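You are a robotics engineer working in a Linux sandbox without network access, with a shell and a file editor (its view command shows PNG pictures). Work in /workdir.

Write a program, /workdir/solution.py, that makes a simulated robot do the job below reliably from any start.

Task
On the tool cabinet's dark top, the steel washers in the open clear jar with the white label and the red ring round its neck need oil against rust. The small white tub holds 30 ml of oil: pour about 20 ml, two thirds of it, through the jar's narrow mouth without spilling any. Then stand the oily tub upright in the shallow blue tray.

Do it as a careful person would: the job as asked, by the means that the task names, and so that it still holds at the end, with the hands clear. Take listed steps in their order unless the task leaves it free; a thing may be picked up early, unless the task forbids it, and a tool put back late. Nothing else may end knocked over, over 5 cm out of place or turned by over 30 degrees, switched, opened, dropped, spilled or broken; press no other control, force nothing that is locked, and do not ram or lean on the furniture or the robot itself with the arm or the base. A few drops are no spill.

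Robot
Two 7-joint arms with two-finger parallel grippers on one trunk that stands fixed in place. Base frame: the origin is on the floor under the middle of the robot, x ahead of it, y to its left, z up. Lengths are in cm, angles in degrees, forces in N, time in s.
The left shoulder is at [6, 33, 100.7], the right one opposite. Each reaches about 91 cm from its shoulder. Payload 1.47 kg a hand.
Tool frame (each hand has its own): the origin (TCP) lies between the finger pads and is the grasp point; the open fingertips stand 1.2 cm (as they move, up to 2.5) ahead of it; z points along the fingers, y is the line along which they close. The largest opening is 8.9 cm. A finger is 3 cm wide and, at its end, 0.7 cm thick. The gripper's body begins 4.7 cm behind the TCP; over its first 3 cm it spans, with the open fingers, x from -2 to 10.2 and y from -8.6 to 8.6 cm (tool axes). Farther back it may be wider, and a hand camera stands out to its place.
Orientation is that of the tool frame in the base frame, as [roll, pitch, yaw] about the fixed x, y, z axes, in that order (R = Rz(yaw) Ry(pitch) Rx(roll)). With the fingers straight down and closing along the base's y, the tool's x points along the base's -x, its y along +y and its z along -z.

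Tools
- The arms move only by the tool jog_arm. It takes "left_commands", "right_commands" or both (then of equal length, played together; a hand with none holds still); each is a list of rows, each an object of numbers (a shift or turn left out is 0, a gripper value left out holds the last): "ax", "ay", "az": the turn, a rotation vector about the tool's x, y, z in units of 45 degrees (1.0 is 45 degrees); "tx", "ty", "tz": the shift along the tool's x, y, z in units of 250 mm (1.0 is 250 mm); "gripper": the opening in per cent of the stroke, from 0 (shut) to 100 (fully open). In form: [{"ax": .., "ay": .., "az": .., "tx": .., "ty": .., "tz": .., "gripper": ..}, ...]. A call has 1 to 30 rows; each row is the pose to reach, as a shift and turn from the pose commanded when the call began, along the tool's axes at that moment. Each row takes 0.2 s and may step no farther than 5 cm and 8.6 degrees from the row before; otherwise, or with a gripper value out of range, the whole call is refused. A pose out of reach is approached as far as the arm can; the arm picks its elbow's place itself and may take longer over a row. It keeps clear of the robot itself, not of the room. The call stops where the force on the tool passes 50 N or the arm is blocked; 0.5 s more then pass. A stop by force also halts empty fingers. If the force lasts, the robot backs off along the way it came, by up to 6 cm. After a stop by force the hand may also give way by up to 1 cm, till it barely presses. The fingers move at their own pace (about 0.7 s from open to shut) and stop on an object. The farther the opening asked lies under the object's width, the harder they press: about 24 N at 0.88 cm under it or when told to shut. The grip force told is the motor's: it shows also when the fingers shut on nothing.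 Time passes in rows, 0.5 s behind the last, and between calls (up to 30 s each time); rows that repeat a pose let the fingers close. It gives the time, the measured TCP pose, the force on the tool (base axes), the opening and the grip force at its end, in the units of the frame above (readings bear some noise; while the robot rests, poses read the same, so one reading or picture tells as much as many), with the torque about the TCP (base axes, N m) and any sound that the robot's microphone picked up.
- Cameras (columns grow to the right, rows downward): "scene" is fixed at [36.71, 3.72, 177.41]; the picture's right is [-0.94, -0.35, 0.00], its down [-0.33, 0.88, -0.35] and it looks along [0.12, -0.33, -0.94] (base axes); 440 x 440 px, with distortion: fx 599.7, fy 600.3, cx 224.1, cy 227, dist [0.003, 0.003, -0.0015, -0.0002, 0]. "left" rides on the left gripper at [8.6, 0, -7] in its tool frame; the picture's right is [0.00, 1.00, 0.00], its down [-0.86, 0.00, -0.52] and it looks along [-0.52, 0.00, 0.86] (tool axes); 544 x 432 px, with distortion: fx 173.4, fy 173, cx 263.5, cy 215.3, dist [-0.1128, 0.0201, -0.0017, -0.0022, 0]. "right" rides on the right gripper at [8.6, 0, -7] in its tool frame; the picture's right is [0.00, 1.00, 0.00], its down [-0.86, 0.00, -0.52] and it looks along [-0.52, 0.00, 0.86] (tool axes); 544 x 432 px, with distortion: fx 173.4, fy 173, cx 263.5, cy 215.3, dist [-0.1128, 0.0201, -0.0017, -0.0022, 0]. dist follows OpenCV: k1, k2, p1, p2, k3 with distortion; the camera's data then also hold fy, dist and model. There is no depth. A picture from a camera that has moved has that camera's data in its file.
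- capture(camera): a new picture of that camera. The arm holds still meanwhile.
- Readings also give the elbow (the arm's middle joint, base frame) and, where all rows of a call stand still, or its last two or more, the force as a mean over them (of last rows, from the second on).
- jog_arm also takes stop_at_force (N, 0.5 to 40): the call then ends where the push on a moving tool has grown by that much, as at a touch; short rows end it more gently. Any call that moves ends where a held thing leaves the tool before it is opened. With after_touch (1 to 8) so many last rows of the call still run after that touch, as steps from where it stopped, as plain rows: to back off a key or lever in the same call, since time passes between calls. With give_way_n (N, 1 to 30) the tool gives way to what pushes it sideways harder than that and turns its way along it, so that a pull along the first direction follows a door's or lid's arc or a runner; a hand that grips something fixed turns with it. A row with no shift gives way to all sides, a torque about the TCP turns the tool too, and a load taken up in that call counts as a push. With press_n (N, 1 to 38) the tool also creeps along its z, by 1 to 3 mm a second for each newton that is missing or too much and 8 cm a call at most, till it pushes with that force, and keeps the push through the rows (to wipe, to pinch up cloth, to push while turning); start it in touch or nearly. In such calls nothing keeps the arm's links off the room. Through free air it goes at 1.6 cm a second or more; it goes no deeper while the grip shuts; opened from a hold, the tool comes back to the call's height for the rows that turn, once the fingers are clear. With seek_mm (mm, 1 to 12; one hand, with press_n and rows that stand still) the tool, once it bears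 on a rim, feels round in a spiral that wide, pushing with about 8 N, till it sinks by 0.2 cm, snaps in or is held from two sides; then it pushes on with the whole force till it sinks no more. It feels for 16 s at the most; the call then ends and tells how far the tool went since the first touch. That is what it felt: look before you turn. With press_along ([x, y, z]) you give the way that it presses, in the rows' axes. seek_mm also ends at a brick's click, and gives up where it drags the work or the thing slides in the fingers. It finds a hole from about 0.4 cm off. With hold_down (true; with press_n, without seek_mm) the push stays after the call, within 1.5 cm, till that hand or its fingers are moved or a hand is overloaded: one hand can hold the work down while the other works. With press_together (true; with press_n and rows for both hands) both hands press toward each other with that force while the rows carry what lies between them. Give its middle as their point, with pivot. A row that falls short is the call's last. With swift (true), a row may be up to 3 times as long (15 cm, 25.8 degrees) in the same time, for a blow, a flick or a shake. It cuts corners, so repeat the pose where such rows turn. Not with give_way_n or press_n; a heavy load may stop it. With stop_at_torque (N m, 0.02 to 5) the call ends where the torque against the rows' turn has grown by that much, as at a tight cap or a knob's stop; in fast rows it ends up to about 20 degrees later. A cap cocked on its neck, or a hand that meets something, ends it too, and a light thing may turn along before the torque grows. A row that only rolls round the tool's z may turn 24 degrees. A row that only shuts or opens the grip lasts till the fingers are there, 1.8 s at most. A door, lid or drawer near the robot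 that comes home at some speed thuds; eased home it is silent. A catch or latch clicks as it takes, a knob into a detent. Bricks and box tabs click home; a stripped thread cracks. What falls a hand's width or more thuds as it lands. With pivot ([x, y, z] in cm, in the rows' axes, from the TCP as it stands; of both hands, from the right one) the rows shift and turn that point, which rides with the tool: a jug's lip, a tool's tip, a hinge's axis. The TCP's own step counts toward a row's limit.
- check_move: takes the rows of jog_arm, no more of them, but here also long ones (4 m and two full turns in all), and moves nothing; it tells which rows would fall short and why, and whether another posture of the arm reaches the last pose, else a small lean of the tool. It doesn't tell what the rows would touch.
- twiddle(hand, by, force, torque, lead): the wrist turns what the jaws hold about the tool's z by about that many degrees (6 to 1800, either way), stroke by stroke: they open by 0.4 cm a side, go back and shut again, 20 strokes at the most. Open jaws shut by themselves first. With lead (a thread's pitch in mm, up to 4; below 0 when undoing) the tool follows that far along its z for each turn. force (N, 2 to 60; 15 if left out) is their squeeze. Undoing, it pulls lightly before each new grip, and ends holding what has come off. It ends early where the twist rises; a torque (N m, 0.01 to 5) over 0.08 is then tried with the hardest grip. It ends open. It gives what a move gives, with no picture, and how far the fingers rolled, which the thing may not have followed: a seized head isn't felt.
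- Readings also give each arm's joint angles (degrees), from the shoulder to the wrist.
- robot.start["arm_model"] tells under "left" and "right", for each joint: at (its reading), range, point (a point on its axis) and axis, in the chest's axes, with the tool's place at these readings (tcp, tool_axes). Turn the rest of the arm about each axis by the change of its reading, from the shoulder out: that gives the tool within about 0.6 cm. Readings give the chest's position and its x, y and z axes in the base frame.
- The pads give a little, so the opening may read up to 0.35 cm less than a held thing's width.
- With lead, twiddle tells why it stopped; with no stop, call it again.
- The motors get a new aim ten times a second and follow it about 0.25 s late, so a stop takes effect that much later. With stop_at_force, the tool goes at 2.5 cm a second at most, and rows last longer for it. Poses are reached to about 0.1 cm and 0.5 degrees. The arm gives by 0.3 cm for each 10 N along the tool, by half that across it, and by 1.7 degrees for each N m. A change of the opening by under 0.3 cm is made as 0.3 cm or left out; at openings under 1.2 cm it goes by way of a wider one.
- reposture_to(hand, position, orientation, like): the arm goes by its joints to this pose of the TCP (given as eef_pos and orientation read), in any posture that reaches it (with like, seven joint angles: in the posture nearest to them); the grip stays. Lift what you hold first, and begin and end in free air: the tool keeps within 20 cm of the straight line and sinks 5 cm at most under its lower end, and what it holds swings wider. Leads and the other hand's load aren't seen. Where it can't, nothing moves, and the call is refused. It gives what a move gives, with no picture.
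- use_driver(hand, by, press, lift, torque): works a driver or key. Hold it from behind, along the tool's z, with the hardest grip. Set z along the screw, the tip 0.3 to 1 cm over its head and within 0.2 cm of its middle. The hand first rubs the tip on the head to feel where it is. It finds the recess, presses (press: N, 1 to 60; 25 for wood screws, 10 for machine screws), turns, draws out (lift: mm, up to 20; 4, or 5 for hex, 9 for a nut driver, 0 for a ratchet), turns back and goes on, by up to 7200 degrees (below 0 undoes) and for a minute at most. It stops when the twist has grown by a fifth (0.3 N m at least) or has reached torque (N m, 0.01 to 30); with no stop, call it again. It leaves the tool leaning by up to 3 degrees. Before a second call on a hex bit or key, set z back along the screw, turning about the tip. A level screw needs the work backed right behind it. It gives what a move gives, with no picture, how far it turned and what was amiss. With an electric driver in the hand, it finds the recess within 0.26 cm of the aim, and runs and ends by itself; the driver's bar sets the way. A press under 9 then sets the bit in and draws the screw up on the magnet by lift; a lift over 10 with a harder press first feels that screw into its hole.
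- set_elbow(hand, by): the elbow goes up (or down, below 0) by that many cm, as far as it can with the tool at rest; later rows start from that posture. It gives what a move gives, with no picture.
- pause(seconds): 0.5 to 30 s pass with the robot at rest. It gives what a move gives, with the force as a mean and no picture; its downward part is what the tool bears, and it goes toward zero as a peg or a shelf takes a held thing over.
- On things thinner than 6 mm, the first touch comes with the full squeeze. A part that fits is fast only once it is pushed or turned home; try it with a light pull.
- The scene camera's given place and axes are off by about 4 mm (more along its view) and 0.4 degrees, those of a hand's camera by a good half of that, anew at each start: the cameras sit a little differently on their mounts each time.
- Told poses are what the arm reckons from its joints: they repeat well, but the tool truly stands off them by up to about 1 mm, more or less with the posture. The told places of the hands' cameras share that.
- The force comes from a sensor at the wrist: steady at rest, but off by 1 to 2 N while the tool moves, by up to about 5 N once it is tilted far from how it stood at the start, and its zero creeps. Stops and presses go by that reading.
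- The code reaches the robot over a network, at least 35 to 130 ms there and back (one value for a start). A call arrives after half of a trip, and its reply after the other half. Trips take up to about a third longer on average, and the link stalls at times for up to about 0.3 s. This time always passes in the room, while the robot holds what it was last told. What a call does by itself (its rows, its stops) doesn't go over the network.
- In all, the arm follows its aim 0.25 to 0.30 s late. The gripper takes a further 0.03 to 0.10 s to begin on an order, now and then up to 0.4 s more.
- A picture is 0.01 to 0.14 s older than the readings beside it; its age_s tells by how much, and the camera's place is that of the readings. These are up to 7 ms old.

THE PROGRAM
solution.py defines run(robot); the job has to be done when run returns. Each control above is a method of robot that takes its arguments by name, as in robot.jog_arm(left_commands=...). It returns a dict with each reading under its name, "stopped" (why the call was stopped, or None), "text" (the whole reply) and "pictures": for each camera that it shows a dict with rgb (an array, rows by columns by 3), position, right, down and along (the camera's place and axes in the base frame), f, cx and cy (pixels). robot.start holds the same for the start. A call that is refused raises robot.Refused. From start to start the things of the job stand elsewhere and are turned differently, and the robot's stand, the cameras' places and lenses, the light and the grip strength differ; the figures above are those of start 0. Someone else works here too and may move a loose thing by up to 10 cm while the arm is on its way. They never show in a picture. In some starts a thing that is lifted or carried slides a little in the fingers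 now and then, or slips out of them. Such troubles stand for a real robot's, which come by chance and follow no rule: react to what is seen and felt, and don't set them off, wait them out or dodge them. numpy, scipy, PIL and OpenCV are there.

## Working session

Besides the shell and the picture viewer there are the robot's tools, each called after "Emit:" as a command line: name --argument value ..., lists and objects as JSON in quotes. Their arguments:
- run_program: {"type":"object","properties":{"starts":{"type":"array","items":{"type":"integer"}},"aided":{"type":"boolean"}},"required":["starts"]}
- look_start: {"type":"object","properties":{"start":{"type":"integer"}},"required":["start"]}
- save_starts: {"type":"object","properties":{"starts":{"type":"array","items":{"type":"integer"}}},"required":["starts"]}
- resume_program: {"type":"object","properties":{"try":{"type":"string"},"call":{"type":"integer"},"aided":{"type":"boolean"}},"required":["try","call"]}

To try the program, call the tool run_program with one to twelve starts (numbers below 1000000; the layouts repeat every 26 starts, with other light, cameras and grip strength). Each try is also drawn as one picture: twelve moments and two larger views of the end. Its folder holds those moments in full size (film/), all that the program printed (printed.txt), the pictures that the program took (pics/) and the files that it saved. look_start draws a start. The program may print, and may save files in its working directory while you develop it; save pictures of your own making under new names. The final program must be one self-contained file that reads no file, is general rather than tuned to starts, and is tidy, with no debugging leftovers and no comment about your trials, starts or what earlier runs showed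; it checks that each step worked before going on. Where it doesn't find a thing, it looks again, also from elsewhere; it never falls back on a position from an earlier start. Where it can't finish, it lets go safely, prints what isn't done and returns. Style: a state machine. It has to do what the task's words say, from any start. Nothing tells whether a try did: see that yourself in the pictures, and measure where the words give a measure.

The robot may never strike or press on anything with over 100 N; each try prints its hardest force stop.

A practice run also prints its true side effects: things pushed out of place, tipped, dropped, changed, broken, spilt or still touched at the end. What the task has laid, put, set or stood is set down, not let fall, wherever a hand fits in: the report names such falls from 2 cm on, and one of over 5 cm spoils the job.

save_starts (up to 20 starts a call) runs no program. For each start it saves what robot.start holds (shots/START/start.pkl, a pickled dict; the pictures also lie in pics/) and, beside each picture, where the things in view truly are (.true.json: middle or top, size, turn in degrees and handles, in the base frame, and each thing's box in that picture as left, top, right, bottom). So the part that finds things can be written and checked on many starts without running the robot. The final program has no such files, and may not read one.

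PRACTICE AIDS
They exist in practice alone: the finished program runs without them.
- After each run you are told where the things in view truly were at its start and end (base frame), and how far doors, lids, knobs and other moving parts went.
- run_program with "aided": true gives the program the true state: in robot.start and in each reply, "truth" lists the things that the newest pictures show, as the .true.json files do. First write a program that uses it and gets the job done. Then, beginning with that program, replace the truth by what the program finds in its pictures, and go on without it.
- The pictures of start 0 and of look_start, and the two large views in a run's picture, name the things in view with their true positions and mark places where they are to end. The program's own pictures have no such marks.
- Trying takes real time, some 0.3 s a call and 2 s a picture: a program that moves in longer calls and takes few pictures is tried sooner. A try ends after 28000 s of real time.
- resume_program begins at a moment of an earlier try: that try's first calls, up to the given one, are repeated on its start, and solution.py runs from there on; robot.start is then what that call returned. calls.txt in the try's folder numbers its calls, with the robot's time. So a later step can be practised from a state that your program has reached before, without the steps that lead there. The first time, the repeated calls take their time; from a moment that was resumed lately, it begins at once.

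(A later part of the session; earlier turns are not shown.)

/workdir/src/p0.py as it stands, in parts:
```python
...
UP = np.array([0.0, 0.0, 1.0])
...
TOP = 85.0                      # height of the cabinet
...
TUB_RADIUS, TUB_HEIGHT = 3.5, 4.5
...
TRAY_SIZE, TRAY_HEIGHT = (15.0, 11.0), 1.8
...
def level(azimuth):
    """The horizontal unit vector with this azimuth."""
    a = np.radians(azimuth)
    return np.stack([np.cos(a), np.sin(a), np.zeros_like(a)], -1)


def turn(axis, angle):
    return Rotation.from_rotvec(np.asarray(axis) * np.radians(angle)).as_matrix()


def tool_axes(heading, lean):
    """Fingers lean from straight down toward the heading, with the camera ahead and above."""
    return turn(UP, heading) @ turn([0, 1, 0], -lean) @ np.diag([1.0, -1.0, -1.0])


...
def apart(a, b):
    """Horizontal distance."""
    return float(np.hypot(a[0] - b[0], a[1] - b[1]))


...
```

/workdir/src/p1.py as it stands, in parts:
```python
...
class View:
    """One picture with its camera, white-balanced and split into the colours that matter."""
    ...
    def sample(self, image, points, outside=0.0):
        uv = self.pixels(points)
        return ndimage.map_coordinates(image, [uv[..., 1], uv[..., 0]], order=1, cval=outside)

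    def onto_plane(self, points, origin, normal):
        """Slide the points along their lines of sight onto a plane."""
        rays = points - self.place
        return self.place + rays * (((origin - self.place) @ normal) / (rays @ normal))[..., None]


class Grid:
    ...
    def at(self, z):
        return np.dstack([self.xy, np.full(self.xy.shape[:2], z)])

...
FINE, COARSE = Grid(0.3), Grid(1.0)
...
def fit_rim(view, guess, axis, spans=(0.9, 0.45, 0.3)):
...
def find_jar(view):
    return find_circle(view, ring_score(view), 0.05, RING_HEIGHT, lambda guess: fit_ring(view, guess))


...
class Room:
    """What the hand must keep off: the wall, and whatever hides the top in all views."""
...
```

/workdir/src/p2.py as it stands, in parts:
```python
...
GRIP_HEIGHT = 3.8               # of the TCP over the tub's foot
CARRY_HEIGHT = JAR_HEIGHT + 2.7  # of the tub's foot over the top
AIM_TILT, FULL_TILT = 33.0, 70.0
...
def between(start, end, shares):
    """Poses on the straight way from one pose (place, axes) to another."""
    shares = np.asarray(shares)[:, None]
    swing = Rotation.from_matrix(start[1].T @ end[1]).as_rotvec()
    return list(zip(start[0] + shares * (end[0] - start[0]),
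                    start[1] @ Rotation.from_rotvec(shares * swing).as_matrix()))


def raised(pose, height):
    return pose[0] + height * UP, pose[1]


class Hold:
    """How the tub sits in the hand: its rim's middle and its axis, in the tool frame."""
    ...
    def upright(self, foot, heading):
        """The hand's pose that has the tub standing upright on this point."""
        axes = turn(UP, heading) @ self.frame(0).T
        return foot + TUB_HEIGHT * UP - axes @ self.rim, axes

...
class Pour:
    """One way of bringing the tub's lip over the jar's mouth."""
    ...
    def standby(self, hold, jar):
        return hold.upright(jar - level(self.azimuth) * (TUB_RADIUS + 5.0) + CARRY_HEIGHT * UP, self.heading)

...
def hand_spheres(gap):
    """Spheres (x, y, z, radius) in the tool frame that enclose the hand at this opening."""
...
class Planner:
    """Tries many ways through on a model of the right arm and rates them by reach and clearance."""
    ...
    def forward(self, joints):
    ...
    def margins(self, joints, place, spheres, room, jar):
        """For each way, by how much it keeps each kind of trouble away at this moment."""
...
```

```bash
cd /workdir/src; cat > p4.py <<'E'

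# ---------------------------------------------------------------- moving

class Trouble(Exception):
    """A step that cannot be made to work."""


class Hand:
    """Moves one hand through poses in the base frame and keeps its latest readings."""

    def __init__(self, robot, side):
        self.robot, self.side, self.reading = robot, side, robot.start

    def read(self, name):
        return np.array(self.reading[f'{self.side}_{name}'], float)

    @property
    def pose(self):
        return self.read('eef_pos'), Rotation.from_euler('xyz', self.read('orientation'), degrees=True).as_matrix()

    def jog(self, rows, **options):
        self.reading = self.robot.jog_arm(**{f'{self.side}_commands': rows}, **options)
        return not self.reading['stopped']

    def play(self, poses, **options):
        """One row for each pose; false if the arm was stopped."""
        for first in range(0, len(poses), 30):
            place, axes = self.pose
            rows = [np.r_[axes.T @ (p - place) / 25, Rotation.from_matrix(axes.T @ a).as_rotvec(degrees=True) / 45]
                    for p, a in poses[first:first + 30]]
            if not self.jog([dict(zip(('tx', 'ty', 'tz', 'ax', 'ay', 'az'), row.tolist())) for row in rows], **options):
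                return False
        return True

    def move(self, pose, pace=1.8, swing=3.5, **options):
        """Go straight to a pose, easing in and out; true if the hand got there."""
        start = self.pose
        angle = np.degrees(Rotation.from_matrix(start[1].T @ pose[1]).magnitude())
        count = int(max(2, np.ceil(np.linalg.norm(pose[0] - start[0]) / pace), np.ceil(angle / swing)))
        t = np.arange(1, count + 1) / count
        return self.play(between(start, pose, t * t * (3 - 2 * t)), **options) and self.is_at(pose)

    def is_at(self, pose):
        place, axes = self.pose
        return np.linalg.norm(pose[0] - place) < 0.8 and Rotation.from_matrix(axes.T @ pose[1]).magnitude() < 0.07

    def reposture(self, pose, like):
        angles = Rotation.from_matrix(pose[1]).as_euler('xyz', degrees=True)
        self.reading = self.robot.reposture_to(hand=self.side, position=pose[0].tolist(), orientation=angles.tolist(),
                                               like=list(map(float, like)))
        return not self.reading['stopped']

    def grip(self, gap):
        self.jog([{'gripper': min(100.0, gap / 0.089)}])

    def wait(self, seconds):
        self.reading = self.robot.pause(seconds=seconds)


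# ---------------------------------------------------------------- the job

READY = np.array([50.0, -25.0, 112.0]), tool_axes(0, 35)
POSTURES = np.array([[-16, -34, 24, 134, 13, 43, 1], [-37, -41, 38, 133, 32, 48, -13],
                     [-51, -50, 45, 131, 46, 56, -23], [-63, -60, 48, 130, 58, 67, -30]], float)
LOOKOUTS = [(50, -18, 112), (50, -2, 112), (50, -32, 112), (45, -10, 108), (54, -18, 116), (45, -30, 108)]
LEFT_PARK = np.array([32.0, 32.0, 120.0])
OPEN_GAP, RELEASE_GAP, SQUEEZE_GAP = 8.4, 8.1, 5.6
MOVED = 1.5                     # a thing seen farther than this from where it was calls for a new plan


class Job:
    """A state machine: each state is a method that does one step, checks it and returns the next state."""

    MAX_VISITS = 8

    def __init__(self, robot):
        self.robot = robot
        self.hand = Hand(robot, 'right')
        self.planner = Planner(robot.start)
        self.tub = self.jar = self.tray = self.room = None
        self.hold = None            # set while the tub is in the hand
        self.heading = 0.0          # of the hand while the tub is upright
        self.way = None             # the chosen Pour
        self.spot = None            # where in the tray the tub is to stand
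        self.oil = None
        self.poured = self.placed = False

    def run(self):
        state, visits = self.make_room, {}
        try:
            while state:
                visits[state] = visits.get(state, 0) + 1
                if visits[state] > self.MAX_VISITS:
                    raise Trouble(f'the step "{state.__name__}" keeps failing')
                state = state()
        except (Trouble, self.robot.Refused) as reason:
            print(f'Giving up: {reason}.')
            self.let_go()
        self.report()

    # ---- helpers

    def view(self, camera):
        return View(self.robot.capture(camera=camera)['pictures'][camera])

    def note(self, views):
        """Take each thing's place from the first view that shows it; gives the names of those seen."""
        finders = dict(jar=find_jar, tray=find_tray) if self.hold else dict(tub=find_tub, jar=find_jar, tray=find_tray)
        seen = set()
        for name, find in finders.items():
            place = next((p for p in map(find, views) if p is not None), None)
            if place is not None:
                setattr(self, name, place)
                seen.add(name)
        return seen

    def look(self):
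        return self.note([self.view('right'), self.view('scene')])

    def go(self, pose, **options):
        if not self.hand.move(pose, **options) and not self.lost():
            raise Trouble(f'the arm did not get through ({self.hand.reading["stopped"] or "out of reach"})')

    def choose(self, ways, extra, gap, joints=None):
        joints = self.hand.read('joint angles') if joints is None else joints
        return self.planner.choose(joints, ways, extra, hand_spheres(gap), self.room, self.jar)

    def lost(self):
        """Whether the tub should be in the hand and is not."""
        return self.hold is not None and not 6.1 < self.hand.read('finger_gap') < 7.5

    def rise(self):
        """Go straight up till the hand and its load clear the jar."""
        pose = self.hand.pose
        missing = TOP + CARRY_HEIGHT + GRIP_HEIGHT - pose[0][2]
        if missing > 0.3:
            self.go(raised(pose, missing), pace=1.0)

    def measure_hold(self, view):
        """Update how the tub sits in the hand; false if the view does not show it there."""
        pose = self.hand.pose
        rim, axis = self.hold.tub(pose)
        for spans in ((0.45, 0.3, 0.25), (1.2, 0.6, 0.3, 0.25)):
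            centre, share = fit_rim(view, rim, axis, spans)
            if share > 0.5 and np.linalg.norm(centre - rim) < 2.5:
                self.hold = Hold(pose[1].T @ (centre - pose[0]), self.hold.axis)
                return True
        return False

    # ---- states

    def make_room(self):
        left = Hand(self.robot, 'left')
        if not left.move((LEFT_PARK, left.pose[1]), pace=3.0):
            raise Trouble('the left arm could not be moved aside')
        if not self.hand.reposture(READY, POSTURES[1]):
            raise Trouble('the right arm could not be brought over the cabinet')
        return self.survey

    def survey(self):
        """Look at the top from several places, with the empty hand."""
        self.rise()
        self.tub = None
        views, sightings = [self.view('scene')], {}
        self.note(views)
        for count, place in enumerate(LOOKOUTS, 1):
            self.go((np.array(place, float), READY[1]), pace=3.0, swing=5.0)
            views.append(self.view('right'))
            self.note(views[-1:])
            missing = [name for name in ('tub', 'jar', 'tray') if getattr(self, name) is None]
            if count >= 3 and not missing:
                break
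        if 'tub' in missing or 'jar' in missing:
            raise Trouble(f'cannot find the {" or the ".join(missing)}')
        self.room = Room(views, self.tub, self.jar)
        return self.take_posture

    def grasp_ways(self, start):
        headings, hold = np.arange(-60.0, 76.0, 5.0), Hold()
        above = [hold.upright(self.tub + CARRY_HEIGHT * UP, heading) for heading in headings]
        ways = [[start, pose, raised(pose, -CARRY_HEIGHT), pose] for pose in above]
        return headings, ways, 0.2 * ((headings - self.planner.bearing(self.tub)) / 45) ** 2

    def take_posture(self):
        """Swing the elbow to where it leaves most room between the wall and the jar."""
        headings, ways, extra = self.grasp_ways(READY)
        count = len(POSTURES)
        best, safe = self.choose(ways * count, np.tile(extra, count), OPEN_GAP, np.repeat(POSTURES, len(ways), 0))
        if not safe:
            raise Trouble('there is no safe way to the tub')
        self.go(READY, pace=3.0, swing=5.0)
        if not self.hand.reposture(READY, POSTURES[best // len(ways)]):
            raise Trouble('the arm was stopped while changing its posture')
        return self.reach

    def reach(self):
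        """Hover over the tub and see that it and the jar are still where they were."""
        headings, ways, extra = self.grasp_ways(self.hand.pose)
        best, safe = self.choose(ways, extra, OPEN_GAP)
        if not safe:
            return self.take_posture
        self.heading = headings[best]
        self.hand.grip(OPEN_GAP)
        self.go(ways[best][1], pace=2.5, swing=5.0)
        tub, jar = self.tub, self.jar
        if 'tub' not in self.look():
            return self.survey
        return self.reach if max(apart(tub, self.tub), apart(jar, self.jar)) > MOVED else self.grasp

    def grasp(self):
        """Come down round the tub, looking once more on the way and before the fingers shut."""
        for height in (4.0, 0.0):
            tub, jar = self.tub, self.jar
            arrived = self.hand.move(Hold().upright(tub + height * UP, self.heading), pace=0.7, stop_at_force=6)
            seen = self.look() if height else self.note([self.view('right')])
            if not arrived or 'tub' not in seen or apart(tub, self.tub) > 0.8 or apart(jar, self.jar) > MOVED:
                self.rise()
                return self.reach if 'tub' in self.look() else self.survey
        self.hand.grip(SQUEEZE_GAP)
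        self.hold = Hold()
        return self.recover if self.lost() else self.lift

    def lift(self):
        self.rise()
        self.hand.wait(1.0)
        if self.lost() or not self.measure_hold(self.view('right')):
            return self.recover
        return self.deliver if self.poured else self.carry

    def recover(self):
        """The tub is not in the hand: get clear of it and look where it stands."""
        if not self.lost():
            raise Trouble('the tub sits too badly in the fingers')
        self.hold = None
        self.hand.grip(OPEN_GAP)
        self.rise()
        return self.reach if 'tub' in self.look() else self.survey

    def search(self, name):
        """Carry the tub from lookout to lookout till the named thing is seen."""
        self.rise()
        if name in self.look():
            return
        for x, y, z in LOOKOUTS:
            headings = np.arange(-30.0, 61.0, 15.0)
            ways = [[self.hand.pose, self.hold.upright(np.array([x, y, z - GRIP_HEIGHT]), h)] for h in headings]
            best, safe = self.choose(ways, (headings / 90) ** 2, 2 * TUB_RADIUS)
            if safe:
                self.heading = headings[best]
                self.go(ways[best][1])
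                if self.lost() or name in self.look():
                    return
        raise Trouble(f'cannot find the {name}')

    def carry(self):
        """Bring the upright tub up to the jar, from the side that suits the arm best."""
        self.search('jar')
        if self.lost():
            return self.recover
        hold, jar, bearing = self.hold, self.jar, self.planner.bearing(self.jar)
        pours = [Pour(bearing + yaw + side, side, bearing + np.clip(yaw, -early, early))
                 for side in (0, -15, 15, -30, 30) for yaw in range(-80, 81, 10) for early in (15, 40)]
        tilts = (AIM_TILT, 50.0, FULL_TILT, AIM_TILT)
        ways = [[self.hand.pose, p.standby(hold, jar), *(p.pose(hold, jar, t) for t in tilts), p.standby(hold, jar)]
                for p in pours]
        best, safe = self.choose(ways, [abs(p.side) / 50 for p in pours], 6.7)
        if not safe:
            raise Trouble('there is no safe way to pour')
        self.way, self.heading = pours[best], pours[best].heading
        self.go(ways[best][1])
        self.hand.wait(1.0)
        view = self.view('right')
        if self.lost() or not self.measure_hold(view):
            return self.recover
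        return self.aim if 'jar' in self.note([view]) and apart(jar, self.jar) < MOVED else self.carry

    def aim(self):
        """Tilt the tub short of flowing and set its lip over the mouth, both seen in one picture."""
        for _ in range(4):
            self.go(self.way.pose(self.hold, self.jar, AIM_TILT), pace=0.8, swing=2.0)
            self.hand.wait(1.0)
            view, jar = self.view('right'), self.jar
            if self.lost():
                return self.recover
            if not self.measure_hold(view) or 'jar' not in self.note([view]) or apart(jar, self.jar) > MOVED:
                break
            if np.linalg.norm(self.way.pose(self.hold, self.jar, AIM_TILT)[0] - self.hand.pose[0]) < 0.3:
                return self.pour
        self.go(self.way.standby(self.hold, jar), pace=1.0, swing=2.5)
        return self.carry

    def pour(self):
        tilt = 60.0
        tilts = np.linspace(AIM_TILT, tilt, int(tilt - AIM_TILT) + 1)[1:]
        if self.hand.play([self.way.pose(self.hold, self.jar, t) for t in tilts]):
            self.hand.wait(3.0)
        self.hand.play([self.way.pose(self.hold, self.jar, t) for t in np.linspace(tilt, AIM_TILT, 12)[1:]])
        self.hand.wait(2.0)
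        view = self.view('right')
        if self.lost():
            return self.recover
        self.measure_hold(view)
        self.poured = True
        self.go(self.way.standby(self.hold, self.jar), pace=1.0, swing=2.5)
        return self.deliver

    def deliver(self):
        """Bring the tub over the tray, with the hand turned clear of the jar and the clutter."""
        self.search('tray')
        if self.lost() or not self.measure_hold(self.view('right')):
            return self.recover
        bearing, along, across = self.planner.bearing(self.tray), level(self.tray[3]), level(self.tray[3] + 90)
        options = [(a * along + c * across, bearing + yaw) for a in (0, -2, 2) for c in (0, -0.6, 0.6)
                   for yaw in range(-90, 91, 10)]
        above = [self.hold.upright(self.tray[:3] + shift + CARRY_HEIGHT * UP, heading) for shift, heading in options]
        ways = [[self.hand.pose, pose, raised(pose, -CARRY_HEIGHT), pose] for pose in above]
        extra = [0.1 * abs(shift @ along) + 0.5 * abs(shift @ across) for shift, _ in options]
        best, safe = self.choose(ways, extra, RELEASE_GAP)
        if not safe:
            raise Trouble('there is no safe way to the tray')
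        self.spot, self.heading = self.tray[:3] + options[best][0], options[best][1]
        self.go(above[best])
        return self.set_down

    def set_down(self):
        """Lower the tub till it bears on the tray's floor, after seeing that the tray is still there."""
        jar = self.jar
        for height in (CARRY_HEIGHT, TRAY_HEIGHT + 1.5):
            arrived = self.hand.move(self.hold.upright(self.spot + height * UP, self.heading), pace=0.7, stop_at_force=6)
            view = self.view('right')
            if self.lost() or not self.measure_hold(view):
                return self.recover
            found = find_jar(view)
            if not arrived or not tray_in_place(view, self.tray, self.hand.pose, self.hold) or (
                    found is not None and apart(jar, found) > MOVED):
                return self.deliver
        if not self.touch_down(self.spot):
            return self.recover if self.lost() else self.deliver
        self.release()
        return self.verify

    def touch_down(self, spot):
        """True if the tub has met something at about the height of the top."""
        self.hand.move(self.hold.upright(spot + 1.0 * UP, self.heading), pace=0.4, stop_at_force=4)
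        if not self.hand.reading['stopped']:
            sunk = self.hold.upright(spot - 0.7 * UP, self.heading)
            self.hand.play(between(self.hand.pose, sunk, np.arange(1, 18) / 17), stop_at_force=3)
        foot = self.hold.tub(self.hand.pose)[0][2] - TUB_HEIGHT
        return bool(self.hand.reading['stopped']) and not self.lost() and foot < TOP + 1.0

    def release(self):
        self.hand.grip(RELEASE_GAP)
        self.hold = None
        self.rise()

    def verify(self):
        """See the tub standing inside the tray, and take the hand away."""
        if 'tub' not in self.look():
            return self.survey
        offset = np.abs(turn(UP, -self.tray[3]) @ (self.tub - self.tray[:3]))[:2]
        if np.any(offset > np.array(TRAY_SIZE) / 2 - 2.5):
            return self.reach
        self.placed = True
        self.go(raised(self.hand.pose, 5.0))
        return None

    # ---- the end

    def let_go(self):
        """Stand the tub back where it was picked up, if it is still held, and lift the hand clear."""
        try:
            if self.hold and not self.lost():
                self.hand.move(self.hold.upright(self.tub + CARRY_HEIGHT * UP, self.heading))
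                self.touch_down(self.tub)
            self.release()
        except (Trouble, self.robot.Refused) as reason:
            print(f'Could not get clear: {reason}.')

    def report(self):
        if not self.poured:
            print('Not done: the oil is not poured into the jar.')
        if not self.placed:
            print('Not done: the tub is not standing in the tray.')


def run(robot):
    Job(robot).run()
E
cat > p3.py <<'E'

def tray_in_place(view, tray, pose, hold):
    """Whether the blue that shows round the held tub and the hand agrees with the tray's known place."""
    points = FINE.at(TOP + TRAY_HEIGHT - 0.5)
    offset = np.abs((points - tray[:3]) @ turn(UP, tray[3]))[..., :2] - np.array(TRAY_SIZE) / 2
    outside = offset.max(2)
    points, outside = points[outside < 10], outside[outside < 10]
    rim, axis = hold.tub(pose)
    in_sight = np.linalg.norm(view.onto_plane(points, rim, axis) - rim, axis=1) > TUB_RADIUS + 0.3
    rays = (points - view.place) / np.linalg.norm(points - view.place, axis=1, keepdims=True)
    for *centre, radius in hand_spheres(2 * TUB_RADIUS):
        toward = pose[0] + pose[1] @ centre - view.place
        if np.linalg.norm(toward) > radius + 2:
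            in_sight &= (np.linalg.norm(np.cross(rays, toward), axis=1) > radius + 0.4) | (rays @ toward < 0)
    blue = view.sample(view.blue, points) > 0.2
    cell = FINE.step ** 2
    stray = np.sum(blue & (outside > 1.5) & (view.sample(view.blue, points) > 0.3)) * cell
    bare = np.sum(~blue & in_sight & (outside < -1.0)) * cell
    print('tray', round(stray, 1), round(bare, 1), round(np.sum(in_sight & (outside < -1.0)) * cell, 1))
    return stray < 4 and bare < 8

E
cat > dev_tail.py <<'E'

# ---- dev
import pickle
np.set_printoptions(precision=2, suppress=True, linewidth=200)
class Dev(Job):
    def __init__(self, robot):
        super().__init__(robot); self.log = []; self.tag = ''; self.trace = []
    def view(self, camera):
        import inspect
        r = self.robot.capture(camera=camera)
        names = [f.function for f in inspect.stack()[1:5] if f.function not in ('look', 'note', 'run', '<module>')]
        self.log.append(dict(cam=camera, pic=r['pictures'][camera], truth=r.get('truth'), ra={k: v for k, v in self.hand.reading.items() if k not in ('pictures', 'arm_model', 'truth')}, tag=self.tag or names[0],
                             hold=self.hold and (self.hold.rim, self.hold.axis), way=self.way and vars(self.way), tub=self.tub, jar=self.jar, tray=self.tray))
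        if not self.trace or self.trace[-1] != names[0]: self.trace.append(names[0])
        return View(r['pictures'][camera])
    def choose(self, ways, extra, gap, joints=None):
        out = super().choose(ways, extra, gap, joints)
        self.log.append(dict(cam=None, tag='plan', report=self.planner.report, q=self.hand.read('joint angles')))
        return out
    def go(self, pose, **o):
        super().go(pose, **o)
        self.log.append(dict(cam=None, tag='go', q=self.hand.read('joint angles'), text=self.hand.reading['text'], t=self.hand.reading['time_s']))
    def run(self):
        try: super().run()
        finally:
            pickle.dump(self.log, open('log.pkl', 'wb')); print(' '.join(self.trace))
def run(robot):
    Dev(robot).run()
E
cat > /workdir/build.sh <<'E'
cd /workdir/src; cat p0.py p1.py p2.py p3.py p4.py "$@" > ../solution.py; python -m py_compile ../solution.py
E
sh ../build.sh dev_tail.py
cat > /tmp/t4.py <<'E'
import sys,pickle,json
exec(''.join(open(f'/workdir/src/p{i}.py').read() for i in range(5)))
np.set_printoptions(precision=1,suppress=True,linewidth=200)
class Fake: 
    def clearance(s,p): return np.full(p.shape[:-1],50.)
out=[]
for s in range(40):
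    d=pickle.load(open(f'/workdir/shots/{s}/start.pkl','rb')); P=Planner(d); room=Fake(); room.wall=-55 if s%26 in (1,5,6,7,11,17,20,21) else -50
    q0=np.array(d['right_joint angles']); Q=q0+np.linspace(0,1,30)[:,None]*(POSTURES[1]-q0)
    m=P.margins(Q,np.zeros(3),hand_spheres(8.9),room,np.array([50,-22,85.]))
    out.append(f"{s}:{m['wall'][0]:.1f}>{m['wall'].min():.1f}/{m['mast'].min():.0f}/{P.forward(Q)[0][:,2].min():.0f}")
print(' '.join(out))
E
python /tmp/t4.py
```

```text
0:11.2>10.5/10/112 1:-0.2>-0.2/12/112 2:-0.1>-0.1/12/112 3:11.9>10.3/7/112 4:0.0>0.0/12/112 5:15.1>14.0/8/112 6:8.5>8.5/12/112 7:-0.1>-0.1/12/112 8:0.3>0.3/12/112 9:-0.1>-0.1/12/112 10:-0.0>-0.0/12/112 11:-0.1>-0.1/12/112 12:9.2>8.8/10/112 13:0.2>0.2/12/112 14:0.5>0.5/12/112 15:0.3>0.3/12/112 16:-0.1>-0.1/12/112 17:9.8>9.8/11/112 18:0.2>0.2/12/112 19:0.0>0.0/12/112 20:1.2>1.2/11/112 21:0.1>0.1/12/112 22:-0.1>-0.1/12/112 23:11.5>10.1/8/112 24:11.3>10.1/9/112 25:-0.1>-0.1/12/112 26:9.0>9.0/10/112 27:10.4>10.4/12/112 28:-0.2>-0.2/12/112 29:9.3>9.2/9/112 30:0.2>0.2/12/112 31:-0.1>-0.1/12/112 32:14.2>13.1/7/112 33:0.7>0.7/12/112 34:0.1>0.1/12/112 35:9.7>9.6/11/112 36:13.2>11.3/8/112 37:-0.1>-0.1/12/112 38:-0.0>-0.0/12/112 39:-0.0>-0.0/12/112
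```

Emit:
run_program --starts '[0,9,12,20,22,3]' --aided true

```text
start 0: the program crashed; ended at 71 s after 42 calls; force stops 0; side effects: washer tub is still touched; picture: runs/019_start0/film.png
truly, at the start (base frame, cm): tub middle [57.0, -33.5, 87.2], turned 166.0 degrees; washer jar middle [49.9, -22.6, 89.6], turned 68.0 degrees; parts tray middle [62.0, -11.3, 85.9], turned -82.0 degrees; spray bottle trigger middle [69.5, -30.5, 107.5], turned to -0.0 degrees (shut 0.0, open 20.0); washer middle [48.8, -22.8, 85.5], turned 68.0 degrees; washer middle [50.3, -21.5, 85.5], turned 68.0 degrees; washer middle [50.6, -23.5, 85.5], turned 68.0 degrees; jar lid middle [61.0, 2.0, 85.7], turned -90.0 degrees
truly, at the end (base frame, cm): tub middle [50.2, -31.1, 99.7], turned 172.0 degrees; washer jar middle [49.9, -22.6, 89.6], turned 68.0 degrees; parts tray middle [62.0, -11.3, 85.9], turned -82.0 degrees; spray bottle trigger middle [69.5, -30.5, 107.5], turned to -0.0 degrees (shut 0.0, open 20.0); spray bottle middle [70.7, -34.0, 98.5], turned -70.0 degrees; sponge middle [77.7, -22.0, 86.6]; top tool cabinet drawer middle [58.8, -10.0, 75.3], slid to 0.0 (shut 0.0, open 37.5); jar lid middle [61.0, 2.0, 85.7], turned -90.0 degrees; second tool cabinet drawer middle [58.8, -10.0, 64.4], slid to 0.0 (shut 0.0, open 37.5)
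truly, parts that move: spray bottle trigger turns from 0 (shut) to 20 (open) degrees: -0 at the start, -0 to -0 on the way, -0 at the end; top tool cabinet drawer slides from 0 (shut) to 375 (open) mm: 0 at the start, 0 to 0 on the way, 0 at the end; supply amps knob turns from -45 (shut) to 45 (open) degrees: -45 at the start, -45 to -45 on the way, -45 at the end; supply volts knob turns from -45 (shut) to 45 (open) degrees: -45 at the start, -45 to -45 on the way, -45 at the end; supply power switch turns from -14 (shut) to 14 (open) degrees: -14 at the start, -14 to -14 on the way, -14 at the end; second tool cabinet drawer slides from 0 (shut) to 375 (open) mm: 0 at the start, 0 to 0 on the way, 0 at the end; third tool cabinet drawer slides from 0 (shut) to 375 (open) mm: 0 at the start, 0 to 0 on the way, 0 at the end
survey reach grasp lift search carry aim pour search deliver
Traceback (most recent call last):
  File "solution.py", line 859, in run
    Dev(robot).run()
    ~~~~~~~~~~~~~~^^
  File "solution.py", line 855, in run
    try: super().run()
         ~~~~~~~~~~~^^
  File "solution.py", line 539, in run
    state = state()
  File "solution.py", line 756, in deliver
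    bearing, along, across = self.planner.bearing(self.tray), level(self.tray[3]), level(self.tray[3] + 90)
                             ~~~~~~~~~~~~~~~~~~~~^^^^^^^^^^^
  File "solution.py", line 361, in bearing
    return azimuth_of(place - self.points[0])
                      ~~~~~~^~~~~~~~~~~~~~~~
ValueError: operands could not be broadcast together with shapes (4,) (3,)

start 9: the program crashed; ended at 70 s after 42 calls; force stops 0; side effects: washer tub is still touched; picture: runs/019_start9/film.png
truly, at the start (base frame, cm): tub middle [66.9, -37.8, 87.2], turned -24.0 degrees; washer jar middle [66.7, -27.8, 89.6], turned 108.0 degrees; parts tray middle [65.4, -12.8, 85.9], turned -112.0 degrees; jar lid middle [66.0, 2.0, 85.7], turned -90.0 degrees
truly, at the end (base frame, cm): tub middle [64.1, -35.9, 99.7], turned -16.0 degrees; washer jar middle [66.7, -27.8, 89.6], turned 108.0 degrees; parts tray middle [65.4, -12.8, 85.9], turned -112.0 degrees; spray bottle middle [82.0, -28.8, 98.5], turned -70.0 degrees; spray bottle trigger middle [80.8, -25.3, 107.5], turned to -0.0 degrees (shut 0.0, open 20.0); sponge middle [89.0, -16.7, 86.6]; top tool cabinet drawer middle [63.8, -10.0, 75.3], slid to 0.0 (shut 0.0, open 37.5); jar lid middle [66.0, 2.0, 85.7], turned -90.0 degrees
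truly, parts that move: spray bottle trigger turns from 0 (shut) to 20 (open) degrees: -0 at the start, -0 to -0 on the way, -0 at the end; top tool cabinet drawer slides from 0 (shut) to 375 (open) mm: 0 at the start, 0 to 0 on the way, 0 at the end; supply amps knob turns from -45 (shut) to 45 (open) degrees: -45 at the start, -45 to -45 on the way, -45 at the end; supply volts knob turns from -45 (shut) to 45 (open) degrees: -45 at the start, -45 to -45 on the way, -45 at the end; supply power switch turns from -14 (shut) to 14 (open) degrees: -14 at the start, -14 to -14 on the way, -14 at the end; second tool cabinet drawer slides from 0 (shut) to 375 (open) mm: 0 at the start, 0 to 0 on the way, 0 at the end; third tool cabinet drawer slides from 0 (shut) to 375 (open) mm: 0 at the start, 0 to 0 on the way, 0 at the end
survey reach grasp lift search carry aim pour search deliver
Traceback (most recent call last):
  File "solution.py", line 859, in run
    Dev(robot).run()
    ~~~~~~~~~~~~~~^^
  File "solution.py", line 855, in run
    try: super().run()
         ~~~~~~~~~~~^^
  File "solution.py", line 539, in run
    state = state()
  File "solution.py", line 756, in deliver
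    bearing, along, across = self.planner.bearing(self.tray), level(self.tray[3]), level(self.tray[3] + 90)
                             ~~~~~~~~~~~~~~~~~~~~^^^^^^^^^^^
  File "solution.py", line 361, in bearing
    return azimuth_of(place - self.points[0])
                      ~~~~~~^~~~~~~~~~~~~~~~
ValueError: operands could not be broadcast together with shapes (4,) (3,)

start 12: the program crashed; ended at 68 s after 41 calls; force stops 0; side effects: washer tub is still touched; picture: runs/019_start12/film.png
truly, at the start (base frame, cm): tub middle [61.4, -36.6, 87.2], turned 106.0 degrees; washer jar middle [71.6, -16.2, 89.6], turned 76.0 degrees; parts tray middle [83.9, -10.2, 85.9], turned 104.0 degrees; jar lid middle [66.0, 2.0, 85.7], turned -90.0 degrees
truly, at the end (base frame, cm): tub middle [68.8, -8.2, 99.2], turned 116.0 degrees; washer jar middle [71.6, -16.2, 89.6], turned 76.0 degrees; parts tray middle [83.9, -10.2, 85.9], turned 104.0 degrees; jar lid middle [66.0, 2.0, 85.7], turned -90.0 degrees; supply amps knob middle [78.8, 8.9, 91.0], turned to -45.0 degrees (shut -45.0, open 45.0); top tool cabinet drawer middle [63.8, -10.0, 75.3], slid to 0.0 (shut 0.0, open 37.5); supply volts knob middle [78.8, 15.1, 91.0], turned to -45.0 degrees (shut -45.0, open 45.0); bench power supply plug middle [97.5, -7.0, 103.0], turned -90.0 degrees; bench power supply middle [86.9, 12.0, 92.3], turned -90.0 degrees; bench power supply cord middle [94.8, -4.0, 89.4]; sponge middle [89.0, -24.7, 86.6]; supply power switch middle [79.7, 16.8, 87.5], turned to -14.0 degrees (shut -14.0, open 14.0); spray bottle middle [82.0, -36.7, 98.5], turned -70.0 degrees; second tool cabinet drawer middle [63.8, -10.0, 64.4], slid to 0.0 (shut 0.0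, open 37.5)
truly, parts that move: spray bottle trigger turns from 0 (shut) to 20 (open) degrees: -0 at the start, -0 to -0 on the way, -0 at the end; top tool cabinet drawer slides from 0 (shut) to 375 (open) mm: 0 at the start, 0 to 0 on the way, 0 at the end; supply amps knob turns from -45 (shut) to 45 (open) degrees: -45 at the start, -45 to -45 on the way, -45 at the end; supply volts knob turns from -45 (shut) to 45 (open) degrees: -45 at the start, -45 to -45 on the way, -45 at the end; supply power switch turns from -14 (shut) to 14 (open) degrees: -14 at the start, -14 to -14 on the way, -14 at the end; second tool cabinet drawer slides from 0 (shut) to 375 (open) mm: 0 at the start, 0 to 0 on the way, 0 at the end; third tool cabinet drawer slides from 0 (shut) to 375 (open) mm: 0 at the start, 0 to 0 on the way, 0 at the end
survey reach grasp lift search carry aim pour search deliver
Traceback (most recent call last):
  File "solution.py", line 859, in run
    Dev(robot).run()
    ~~~~~~~~~~~~~~^^
  File "solution.py", line 855, in run
    try: super().run()
         ~~~~~~~~~~~^^
  File "solution.py", line 539, in run
    state = state()
  File "solution.py", line 756, in deliver
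    bearing, along, across = self.planner.bearing(self.tray), level(self.tray[3]), level(self.tray[3] + 90)
                             ~~~~~~~~~~~~~~~~~~~~^^^^^^^^^^^
  File "solution.py", line 361, in bearing
    return azimuth_of(place - self.points[0])
                      ~~~~~~^~~~~~~~~~~~~~~~
ValueError: operands could not be broadcast together with shapes (4,) (3,)

start 20: the program crashed; ended at 69 s after 41 calls; force stops 0; side effects: washer tub is still touched; picture: runs/019_start20/film.png
truly, at the start (base frame, cm): tub middle [61.1, -39.7, 87.2], turned -47.0 degrees; washer jar middle [57.1, -19.8, 89.6], turned -112.0 degrees; parts tray middle [69.1, -21.0, 85.9], turned -90.0 degrees; spray bottle trigger middle [73.9, -35.5, 107.5], turned to -0.0 degrees (shut 0.0, open 20.0); washer middle [56.4, -18.9, 85.5], turned -112.0 degrees; washer middle [56.7, -20.9, 85.5], turned -112.0 degrees; washer middle [58.2, -19.6, 85.5], turned -112.0 degrees; jar lid middle [66.0, -3.0, 85.7], turned -90.0 degrees
truly, at the end (base frame, cm): tub middle [51.1, -13.3, 99.7], turned -1.0 degrees; washer jar middle [57.1, -19.8, 89.6], turned -112.0 degrees; parts tray middle [69.1, -21.0, 85.9], turned -90.0 degrees; jar lid middle [66.0, -3.0, 85.7], turned -90.0 degrees; top tool cabinet drawer middle [63.8, -15.0, 75.3], slid to 0.0 (shut 0.0, open 37.5); spray bottle trigger middle [73.9, -35.5, 107.5], turned to -0.0 degrees (shut 0.0, open 20.0); supply amps knob middle [78.8, 3.9, 91.0], turned to -45.0 degrees (shut -45.0, open 45.0); spray bottle middle [75.1, -39.0, 98.5], turned -70.0 degrees; sponge middle [82.1, -27.0, 86.6]; supply volts knob middle [78.8, 10.1, 91.0], turned to -45.0 degrees (shut -45.0, open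 45.0); second tool cabinet drawer middle [63.8, -15.0, 64.4], slid to 0.0 (shut 0.0, open 37.5); supply power switch middle [79.7, 11.8, 87.5], turned to -14.0 degrees (shut -14.0, open 14.0); bench power supply middle [86.9, 7.0, 92.3], turned -90.0 degrees
truly, parts that move: spray bottle trigger turns from 0 (shut) to 20 (open) degrees: -0 at the start, -0 to -0 on the way, -0 at the end; top tool cabinet drawer slides from 0 (shut) to 375 (open) mm: 0 at the start, 0 to 0 on the way, 0 at the end; supply amps knob turns from -45 (shut) to 45 (open) degrees: -45 at the start, -45 to -45 on the way, -45 at the end; supply volts knob turns from -45 (shut) to 45 (open) degrees: -45 at the start, -45 to -45 on the way, -45 at the end; supply power switch turns from -14 (shut) to 14 (open) degrees: -14 at the start, -14 to -14 on the way, -14 at the end; second tool cabinet drawer slides from 0 (shut) to 375 (open) mm: 0 at the start, 0 to 0 on the way, 0 at the end; third tool cabinet drawer slides from 0 (shut) to 375 (open) mm: 0 at the start, 0 to 0 on the way, 0 at the end
survey reach grasp lift search carry aim pour search deliver
Traceback (most recent call last):
  File "solution.py", line 859, in run
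    Dev(robot).run()
    ~~~~~~~~~~~~~~^^
  File "solution.py", line 855, in run
    try: super().run()
         ~~~~~~~~~~~^^
  File "solution.py", line 539, in run
    state = state()
  File "solution.py", line 756, in deliver
    bearing, along, across = self.planner.bearing(self.tray), level(self.tray[3]), level(self.tray[3] + 90)
                             ~~~~~~~~~~~~~~~~~~~~^^^^^^^^^^^
  File "solution.py", line 361, in bearing
    return azimuth_of(place - self.points[0])
                      ~~~~~~^~~~~~~~~~~~~~~~
ValueError: operands could not be broadcast together with shapes (4,) (3,)

start 22: the program crashed; ended at 77 s after 44 calls; force stops 0; side effects: washer tub is still touched; picture: runs/019_start22/film.png
truly, at the start (base frame, cm): tub middle [59.1, -36.5, 87.2], turned -149.0 degrees; washer jar middle [51.3, 11.6, 89.6], turned 56.0 degrees; parts tray middle [62.2, -10.1, 85.9], turned -171.0 degrees; jar lid middle [61.0, 2.0, 85.7], turned -90.0 degrees; spray bottle trigger middle [68.6, -30.5, 107.5], turned to -0.0 degrees (shut 0.0, open 20.0)
truly, at the end (base frame, cm): tub middle [50.0, -18.2, 110.3], turned -126.0 degrees; washer jar middle [51.3, 11.6, 89.6], turned 56.0 degrees; parts tray middle [62.2, -10.1, 85.9], turned -171.0 degrees; spray bottle trigger middle [68.6, -30.5, 107.5], turned to -0.0 degrees (shut 0.0, open 20.0); spray bottle middle [69.8, -34.0, 98.5], turned -70.0 degrees; jar lid middle [61.0, 2.0, 85.7], turned -90.0 degrees; sponge middle [76.8, -22.0, 86.6]; top tool cabinet drawer middle [58.8, -10.0, 75.3], slid to 0.0 (shut 0.0, open 37.5); supply amps knob middle [73.8, 8.9, 91.0], turned to -45.0 degrees (shut -45.0, open 45.0); bench power supply plug middle [92.5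, -7.0, 103.0], turned -90.0 degrees
truly, parts that move: spray bottle trigger turns from 0 (shut) to 20 (open) degrees: -0 at the start, -0 to -0 on the way, -0 at the end; top tool cabinet drawer slides from 0 (shut) to 375 (open) mm: 0 at the start, 0 to 0 on the way, 0 at the end; supply amps knob turns from -45 (shut) to 45 (open) degrees: -45 at the start, -45 to -45 on the way, -45 at the end; supply volts knob turns from -45 (shut) to 45 (open) degrees: -45 at the start, -45 to -45 on the way, -45 at the end; supply power switch turns from -14 (shut) to 14 (open) degrees: -14 at the start, -14 to -14 on the way, -14 at the end; second tool cabinet drawer slides from 0 (shut) to 375 (open) mm: 0 at the start, 0 to 0 on the way, 0 at the end; third tool cabinet drawer slides from 0 (shut) to 375 (open) mm: 0 at the start, 0 to 0 on the way, 0 at the end; alcohol pot lid turns from 0 (shut) to 120 (open) degrees: -0 at the start, -0 to -0 on the way, -0 at the end
survey reach grasp lift search carry aim pour search deliver
Traceback (most recent call last):
  File "solution.py", line 859, in run
    Dev(robot).run()
    ~~~~~~~~~~~~~~^^
  File "solution.py", line 855, in run
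    try: super().run()
         ~~~~~~~~~~~^^
  File "solution.py", line 539, in run
    state = state()
  File "solution.py", line 756, in deliver
    bearing, along, across = self.planner.bearing(self.tray), level(self.tray[3]), level(self.tray[3] + 90)
                             ~~~~~~~~~~~~~~~~~~~~^^^^^^^^^^^
  File "solution.py", line 361, in bearing
    return azimuth_of(place - self.points[0])
                      ~~~~~~^~~~~~~~~~~~~~~~
ValueError: operands could not be broadcast together with shapes (4,) (3,)

start 3: the program crashed; ended at 75 s after 42 calls; force stops 0; side effects: washer tub is still touched; picture: runs/019_start3/film.png
truly, at the start (base frame, cm): tub middle [61.6, -25.4, 87.2], turned -6.0 degrees; washer jar middle [57.8, -13.2, 89.6], turned 172.0 degrees; parts tray middle [76.4, -16.6, 85.9], turned -178.0 degrees; washer middle [56.7, -13.0, 85.5], turned 172.0 degrees; washer middle [58.5, -12.3, 85.5], turned 172.0 degrees; washer middle [58.2, -14.3, 85.5], turned 172.0 degrees; jar lid middle [66.0, 2.0, 85.7], turned -90.0 degrees
truly, at the end (base frame, cm): tub middle [59.6, -21.7, 99.4], turned 1.0 degrees; washer jar middle [57.8, -13.2, 89.6], turned 172.0 degrees; parts tray middle [76.4, -16.6, 85.9], turned -178.0 degrees; spray bottle trigger middle [80.8, -26.9, 107.5], turned to -0.0 degrees (shut 0.0, open 20.0); spray bottle middle [82.0, -30.4, 98.5], turned -70.0 degrees; top tool cabinet drawer middle [63.8, -10.0, 75.3], slid to 0.0 (shut 0.0, open 37.5); jar lid middle [66.0, 2.0, 85.7], turned -90.0 degrees; sponge middle [89.0, -18.4, 86.6]; supply amps knob middle [78.8, 8.9, 91.0], turned to -45.0 degrees (shut -45.0, open 45.0); second tool cabinet drawer middle [63.8, -10.0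, 64.4], slid to 0.0 (shut 0.0, open 37.5); bench power supply cord middle [94.8, -4.0, 89.4]; supply volts knob middle [78.8, 15.1, 91.0], turned to -45.0 degrees (shut -45.0, open 45.0); bench power supply middle [86.9, 12.0, 92.3], turned -90.0 degrees
truly, parts that move: top tool cabinet drawer slides from 0 (shut) to 375 (open) mm: 0 at the start, 0 to 0 on the way, 0 at the end; supply amps knob turns from -45 (shut) to 45 (open) degrees: -45 at the start, -45 to -45 on the way, -45 at the end; spray bottle trigger turns from 0 (shut) to 20 (open) degrees: -0 at the start, -0 to -0 on the way, -0 at the end; supply volts knob turns from -45 (shut) to 45 (open) degrees: -45 at the start, -45 to -45 on the way, -45 at the end; supply power switch turns from -14 (shut) to 14 (open) degrees: -14 at the start, -14 to -14 on the way, -14 at the end; second tool cabinet drawer slides from 0 (shut) to 375 (open) mm: 0 at the start, 0 to 0 on the way, 0 at the end; third tool cabinet drawer slides from 0 (shut) to 375 (open) mm: 0 at the start, 0 to 0 on the way, 0 at the end
survey reach grasp lift search carry aim pour search deliver
Traceback (most recent call last):
  File "solution.py", line 859, in run
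    Dev(robot).run()
    ~~~~~~~~~~~~~~^^
  File "solution.py", line 855, in run
    try: super().run()
         ~~~~~~~~~~~^^
  File "solution.py", line 539, in run
    state = state()
  File "solution.py", line 756, in deliver
    bearing, along, across = self.planner.bearing(self.tray), level(self.tray[3]), level(self.tray[3] + 90)
                             ~~~~~~~~~~~~~~~~~~~~^^^^^^^^^^^
  File "solution.py", line 361, in bearing
    return azimuth_of(place - self.points[0])
                      ~~~~~~^~~~~~~~~~~~~~~~
ValueError: operands could not be broadcast together with shapes (4,) (3,)
```

```bash
cd /workdir/src; sed -i 's/return azimuth_of(place - self.points\[0\])/return azimuth_of(place[:2] - self.points[0, :2])/' p2.py
cat > dev_cal.py <<'E'

class Cal(Dev):
    def shot(self, tag):
        self.tag = tag; v = self.view('right'); self.tag = ''; return v
    def tiltto(self, jar, a, b, rate=1.):
        n = int(abs(b-a)/rate)+1
        self.hand.play([self.way.pose(self.hold, jar, t) for t in np.linspace(a, b, n)[1:]])
    def lift(self):
        nxt = super().lift()
        return nxt if INTO_JAR else self.deliver
    def pour(self):
        tilt = TILTS[int(self.robot.start['right_joint angles'][0]*10) % len(TILTS)]; print('tilt', tilt)
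        self.tiltto(self.jar, AIM_TILT, tilt); self.hand.wait(3.0); self.shot('held')
        self.tiltto(self.jar, tilt, AIM_TILT, 2.5); self.hand.wait(2.0); self.shot('back')
        self.go(self.way.standby(self.hold, self.jar), pace=1.0, swing=2.5); self.hand.wait(2.0); self.shot('up')
        return self.deliver
    def deliver(self):
        G = [np.array([x, y, TOP]) for x in np.arange(self.room.front+6, 70, 2) for y in np.arange(self.room.wall+16, 5, 2)]
        spot = min(G, key=lambda g: apart(g, [52, -22])+10*max(0, 12-apart(g, self.jar))+10*max(0, 13-apart(g, self.tray)))
        hold, b = self.hold, self.planner.bearing(spot)
        pours = [Pour(b+yaw, 0, b+np.clip(yaw, -e, e)) for yaw in range(-90, 91, 10) for e in (15, 40)]
        ways = [[self.hand.pose, p.standby(hold, spot), *(p.pose(hold, spot, t) for t in (33, 60, 86))] for p in pours]
        best, safe = self.choose(ways, np.zeros(len(ways)), 6.7); self.way = pours[best]
        self.go(ways[best][1]); self.hand.wait(2.0); self.measure_hold(self.shot('c0'))
        self.go(self.way.pose(self.hold, spot, 25), pace=.8, swing=2); self.hand.wait(2.0); self.shot('c25')
        self.tiltto(spot, 25, 33); self.hand.wait(2.0); self.shot('c33')
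        self.tiltto(spot, 33, 37); self.hand.wait(2.0); self.shot('c37')
        self.tiltto(spot, 37, 86, 2); self.hand.wait(4.0)
        self.tiltto(spot, 86, 33, 3); self.hand.wait(2.0); self.shot('e33')
        self.go(self.way.standby(self.hold, spot), pace=1.0, swing=2.5); self.shot('e0')
        self.poured = self.placed = True
def run(robot):
    Cal(robot).run()
E
echo "INTO_JAR=False; TILTS=[60]" > /tmp/o.py; sh ../build.sh dev_tail.py dev_cal.py /tmp/o.py
```

```text
(no output)
```

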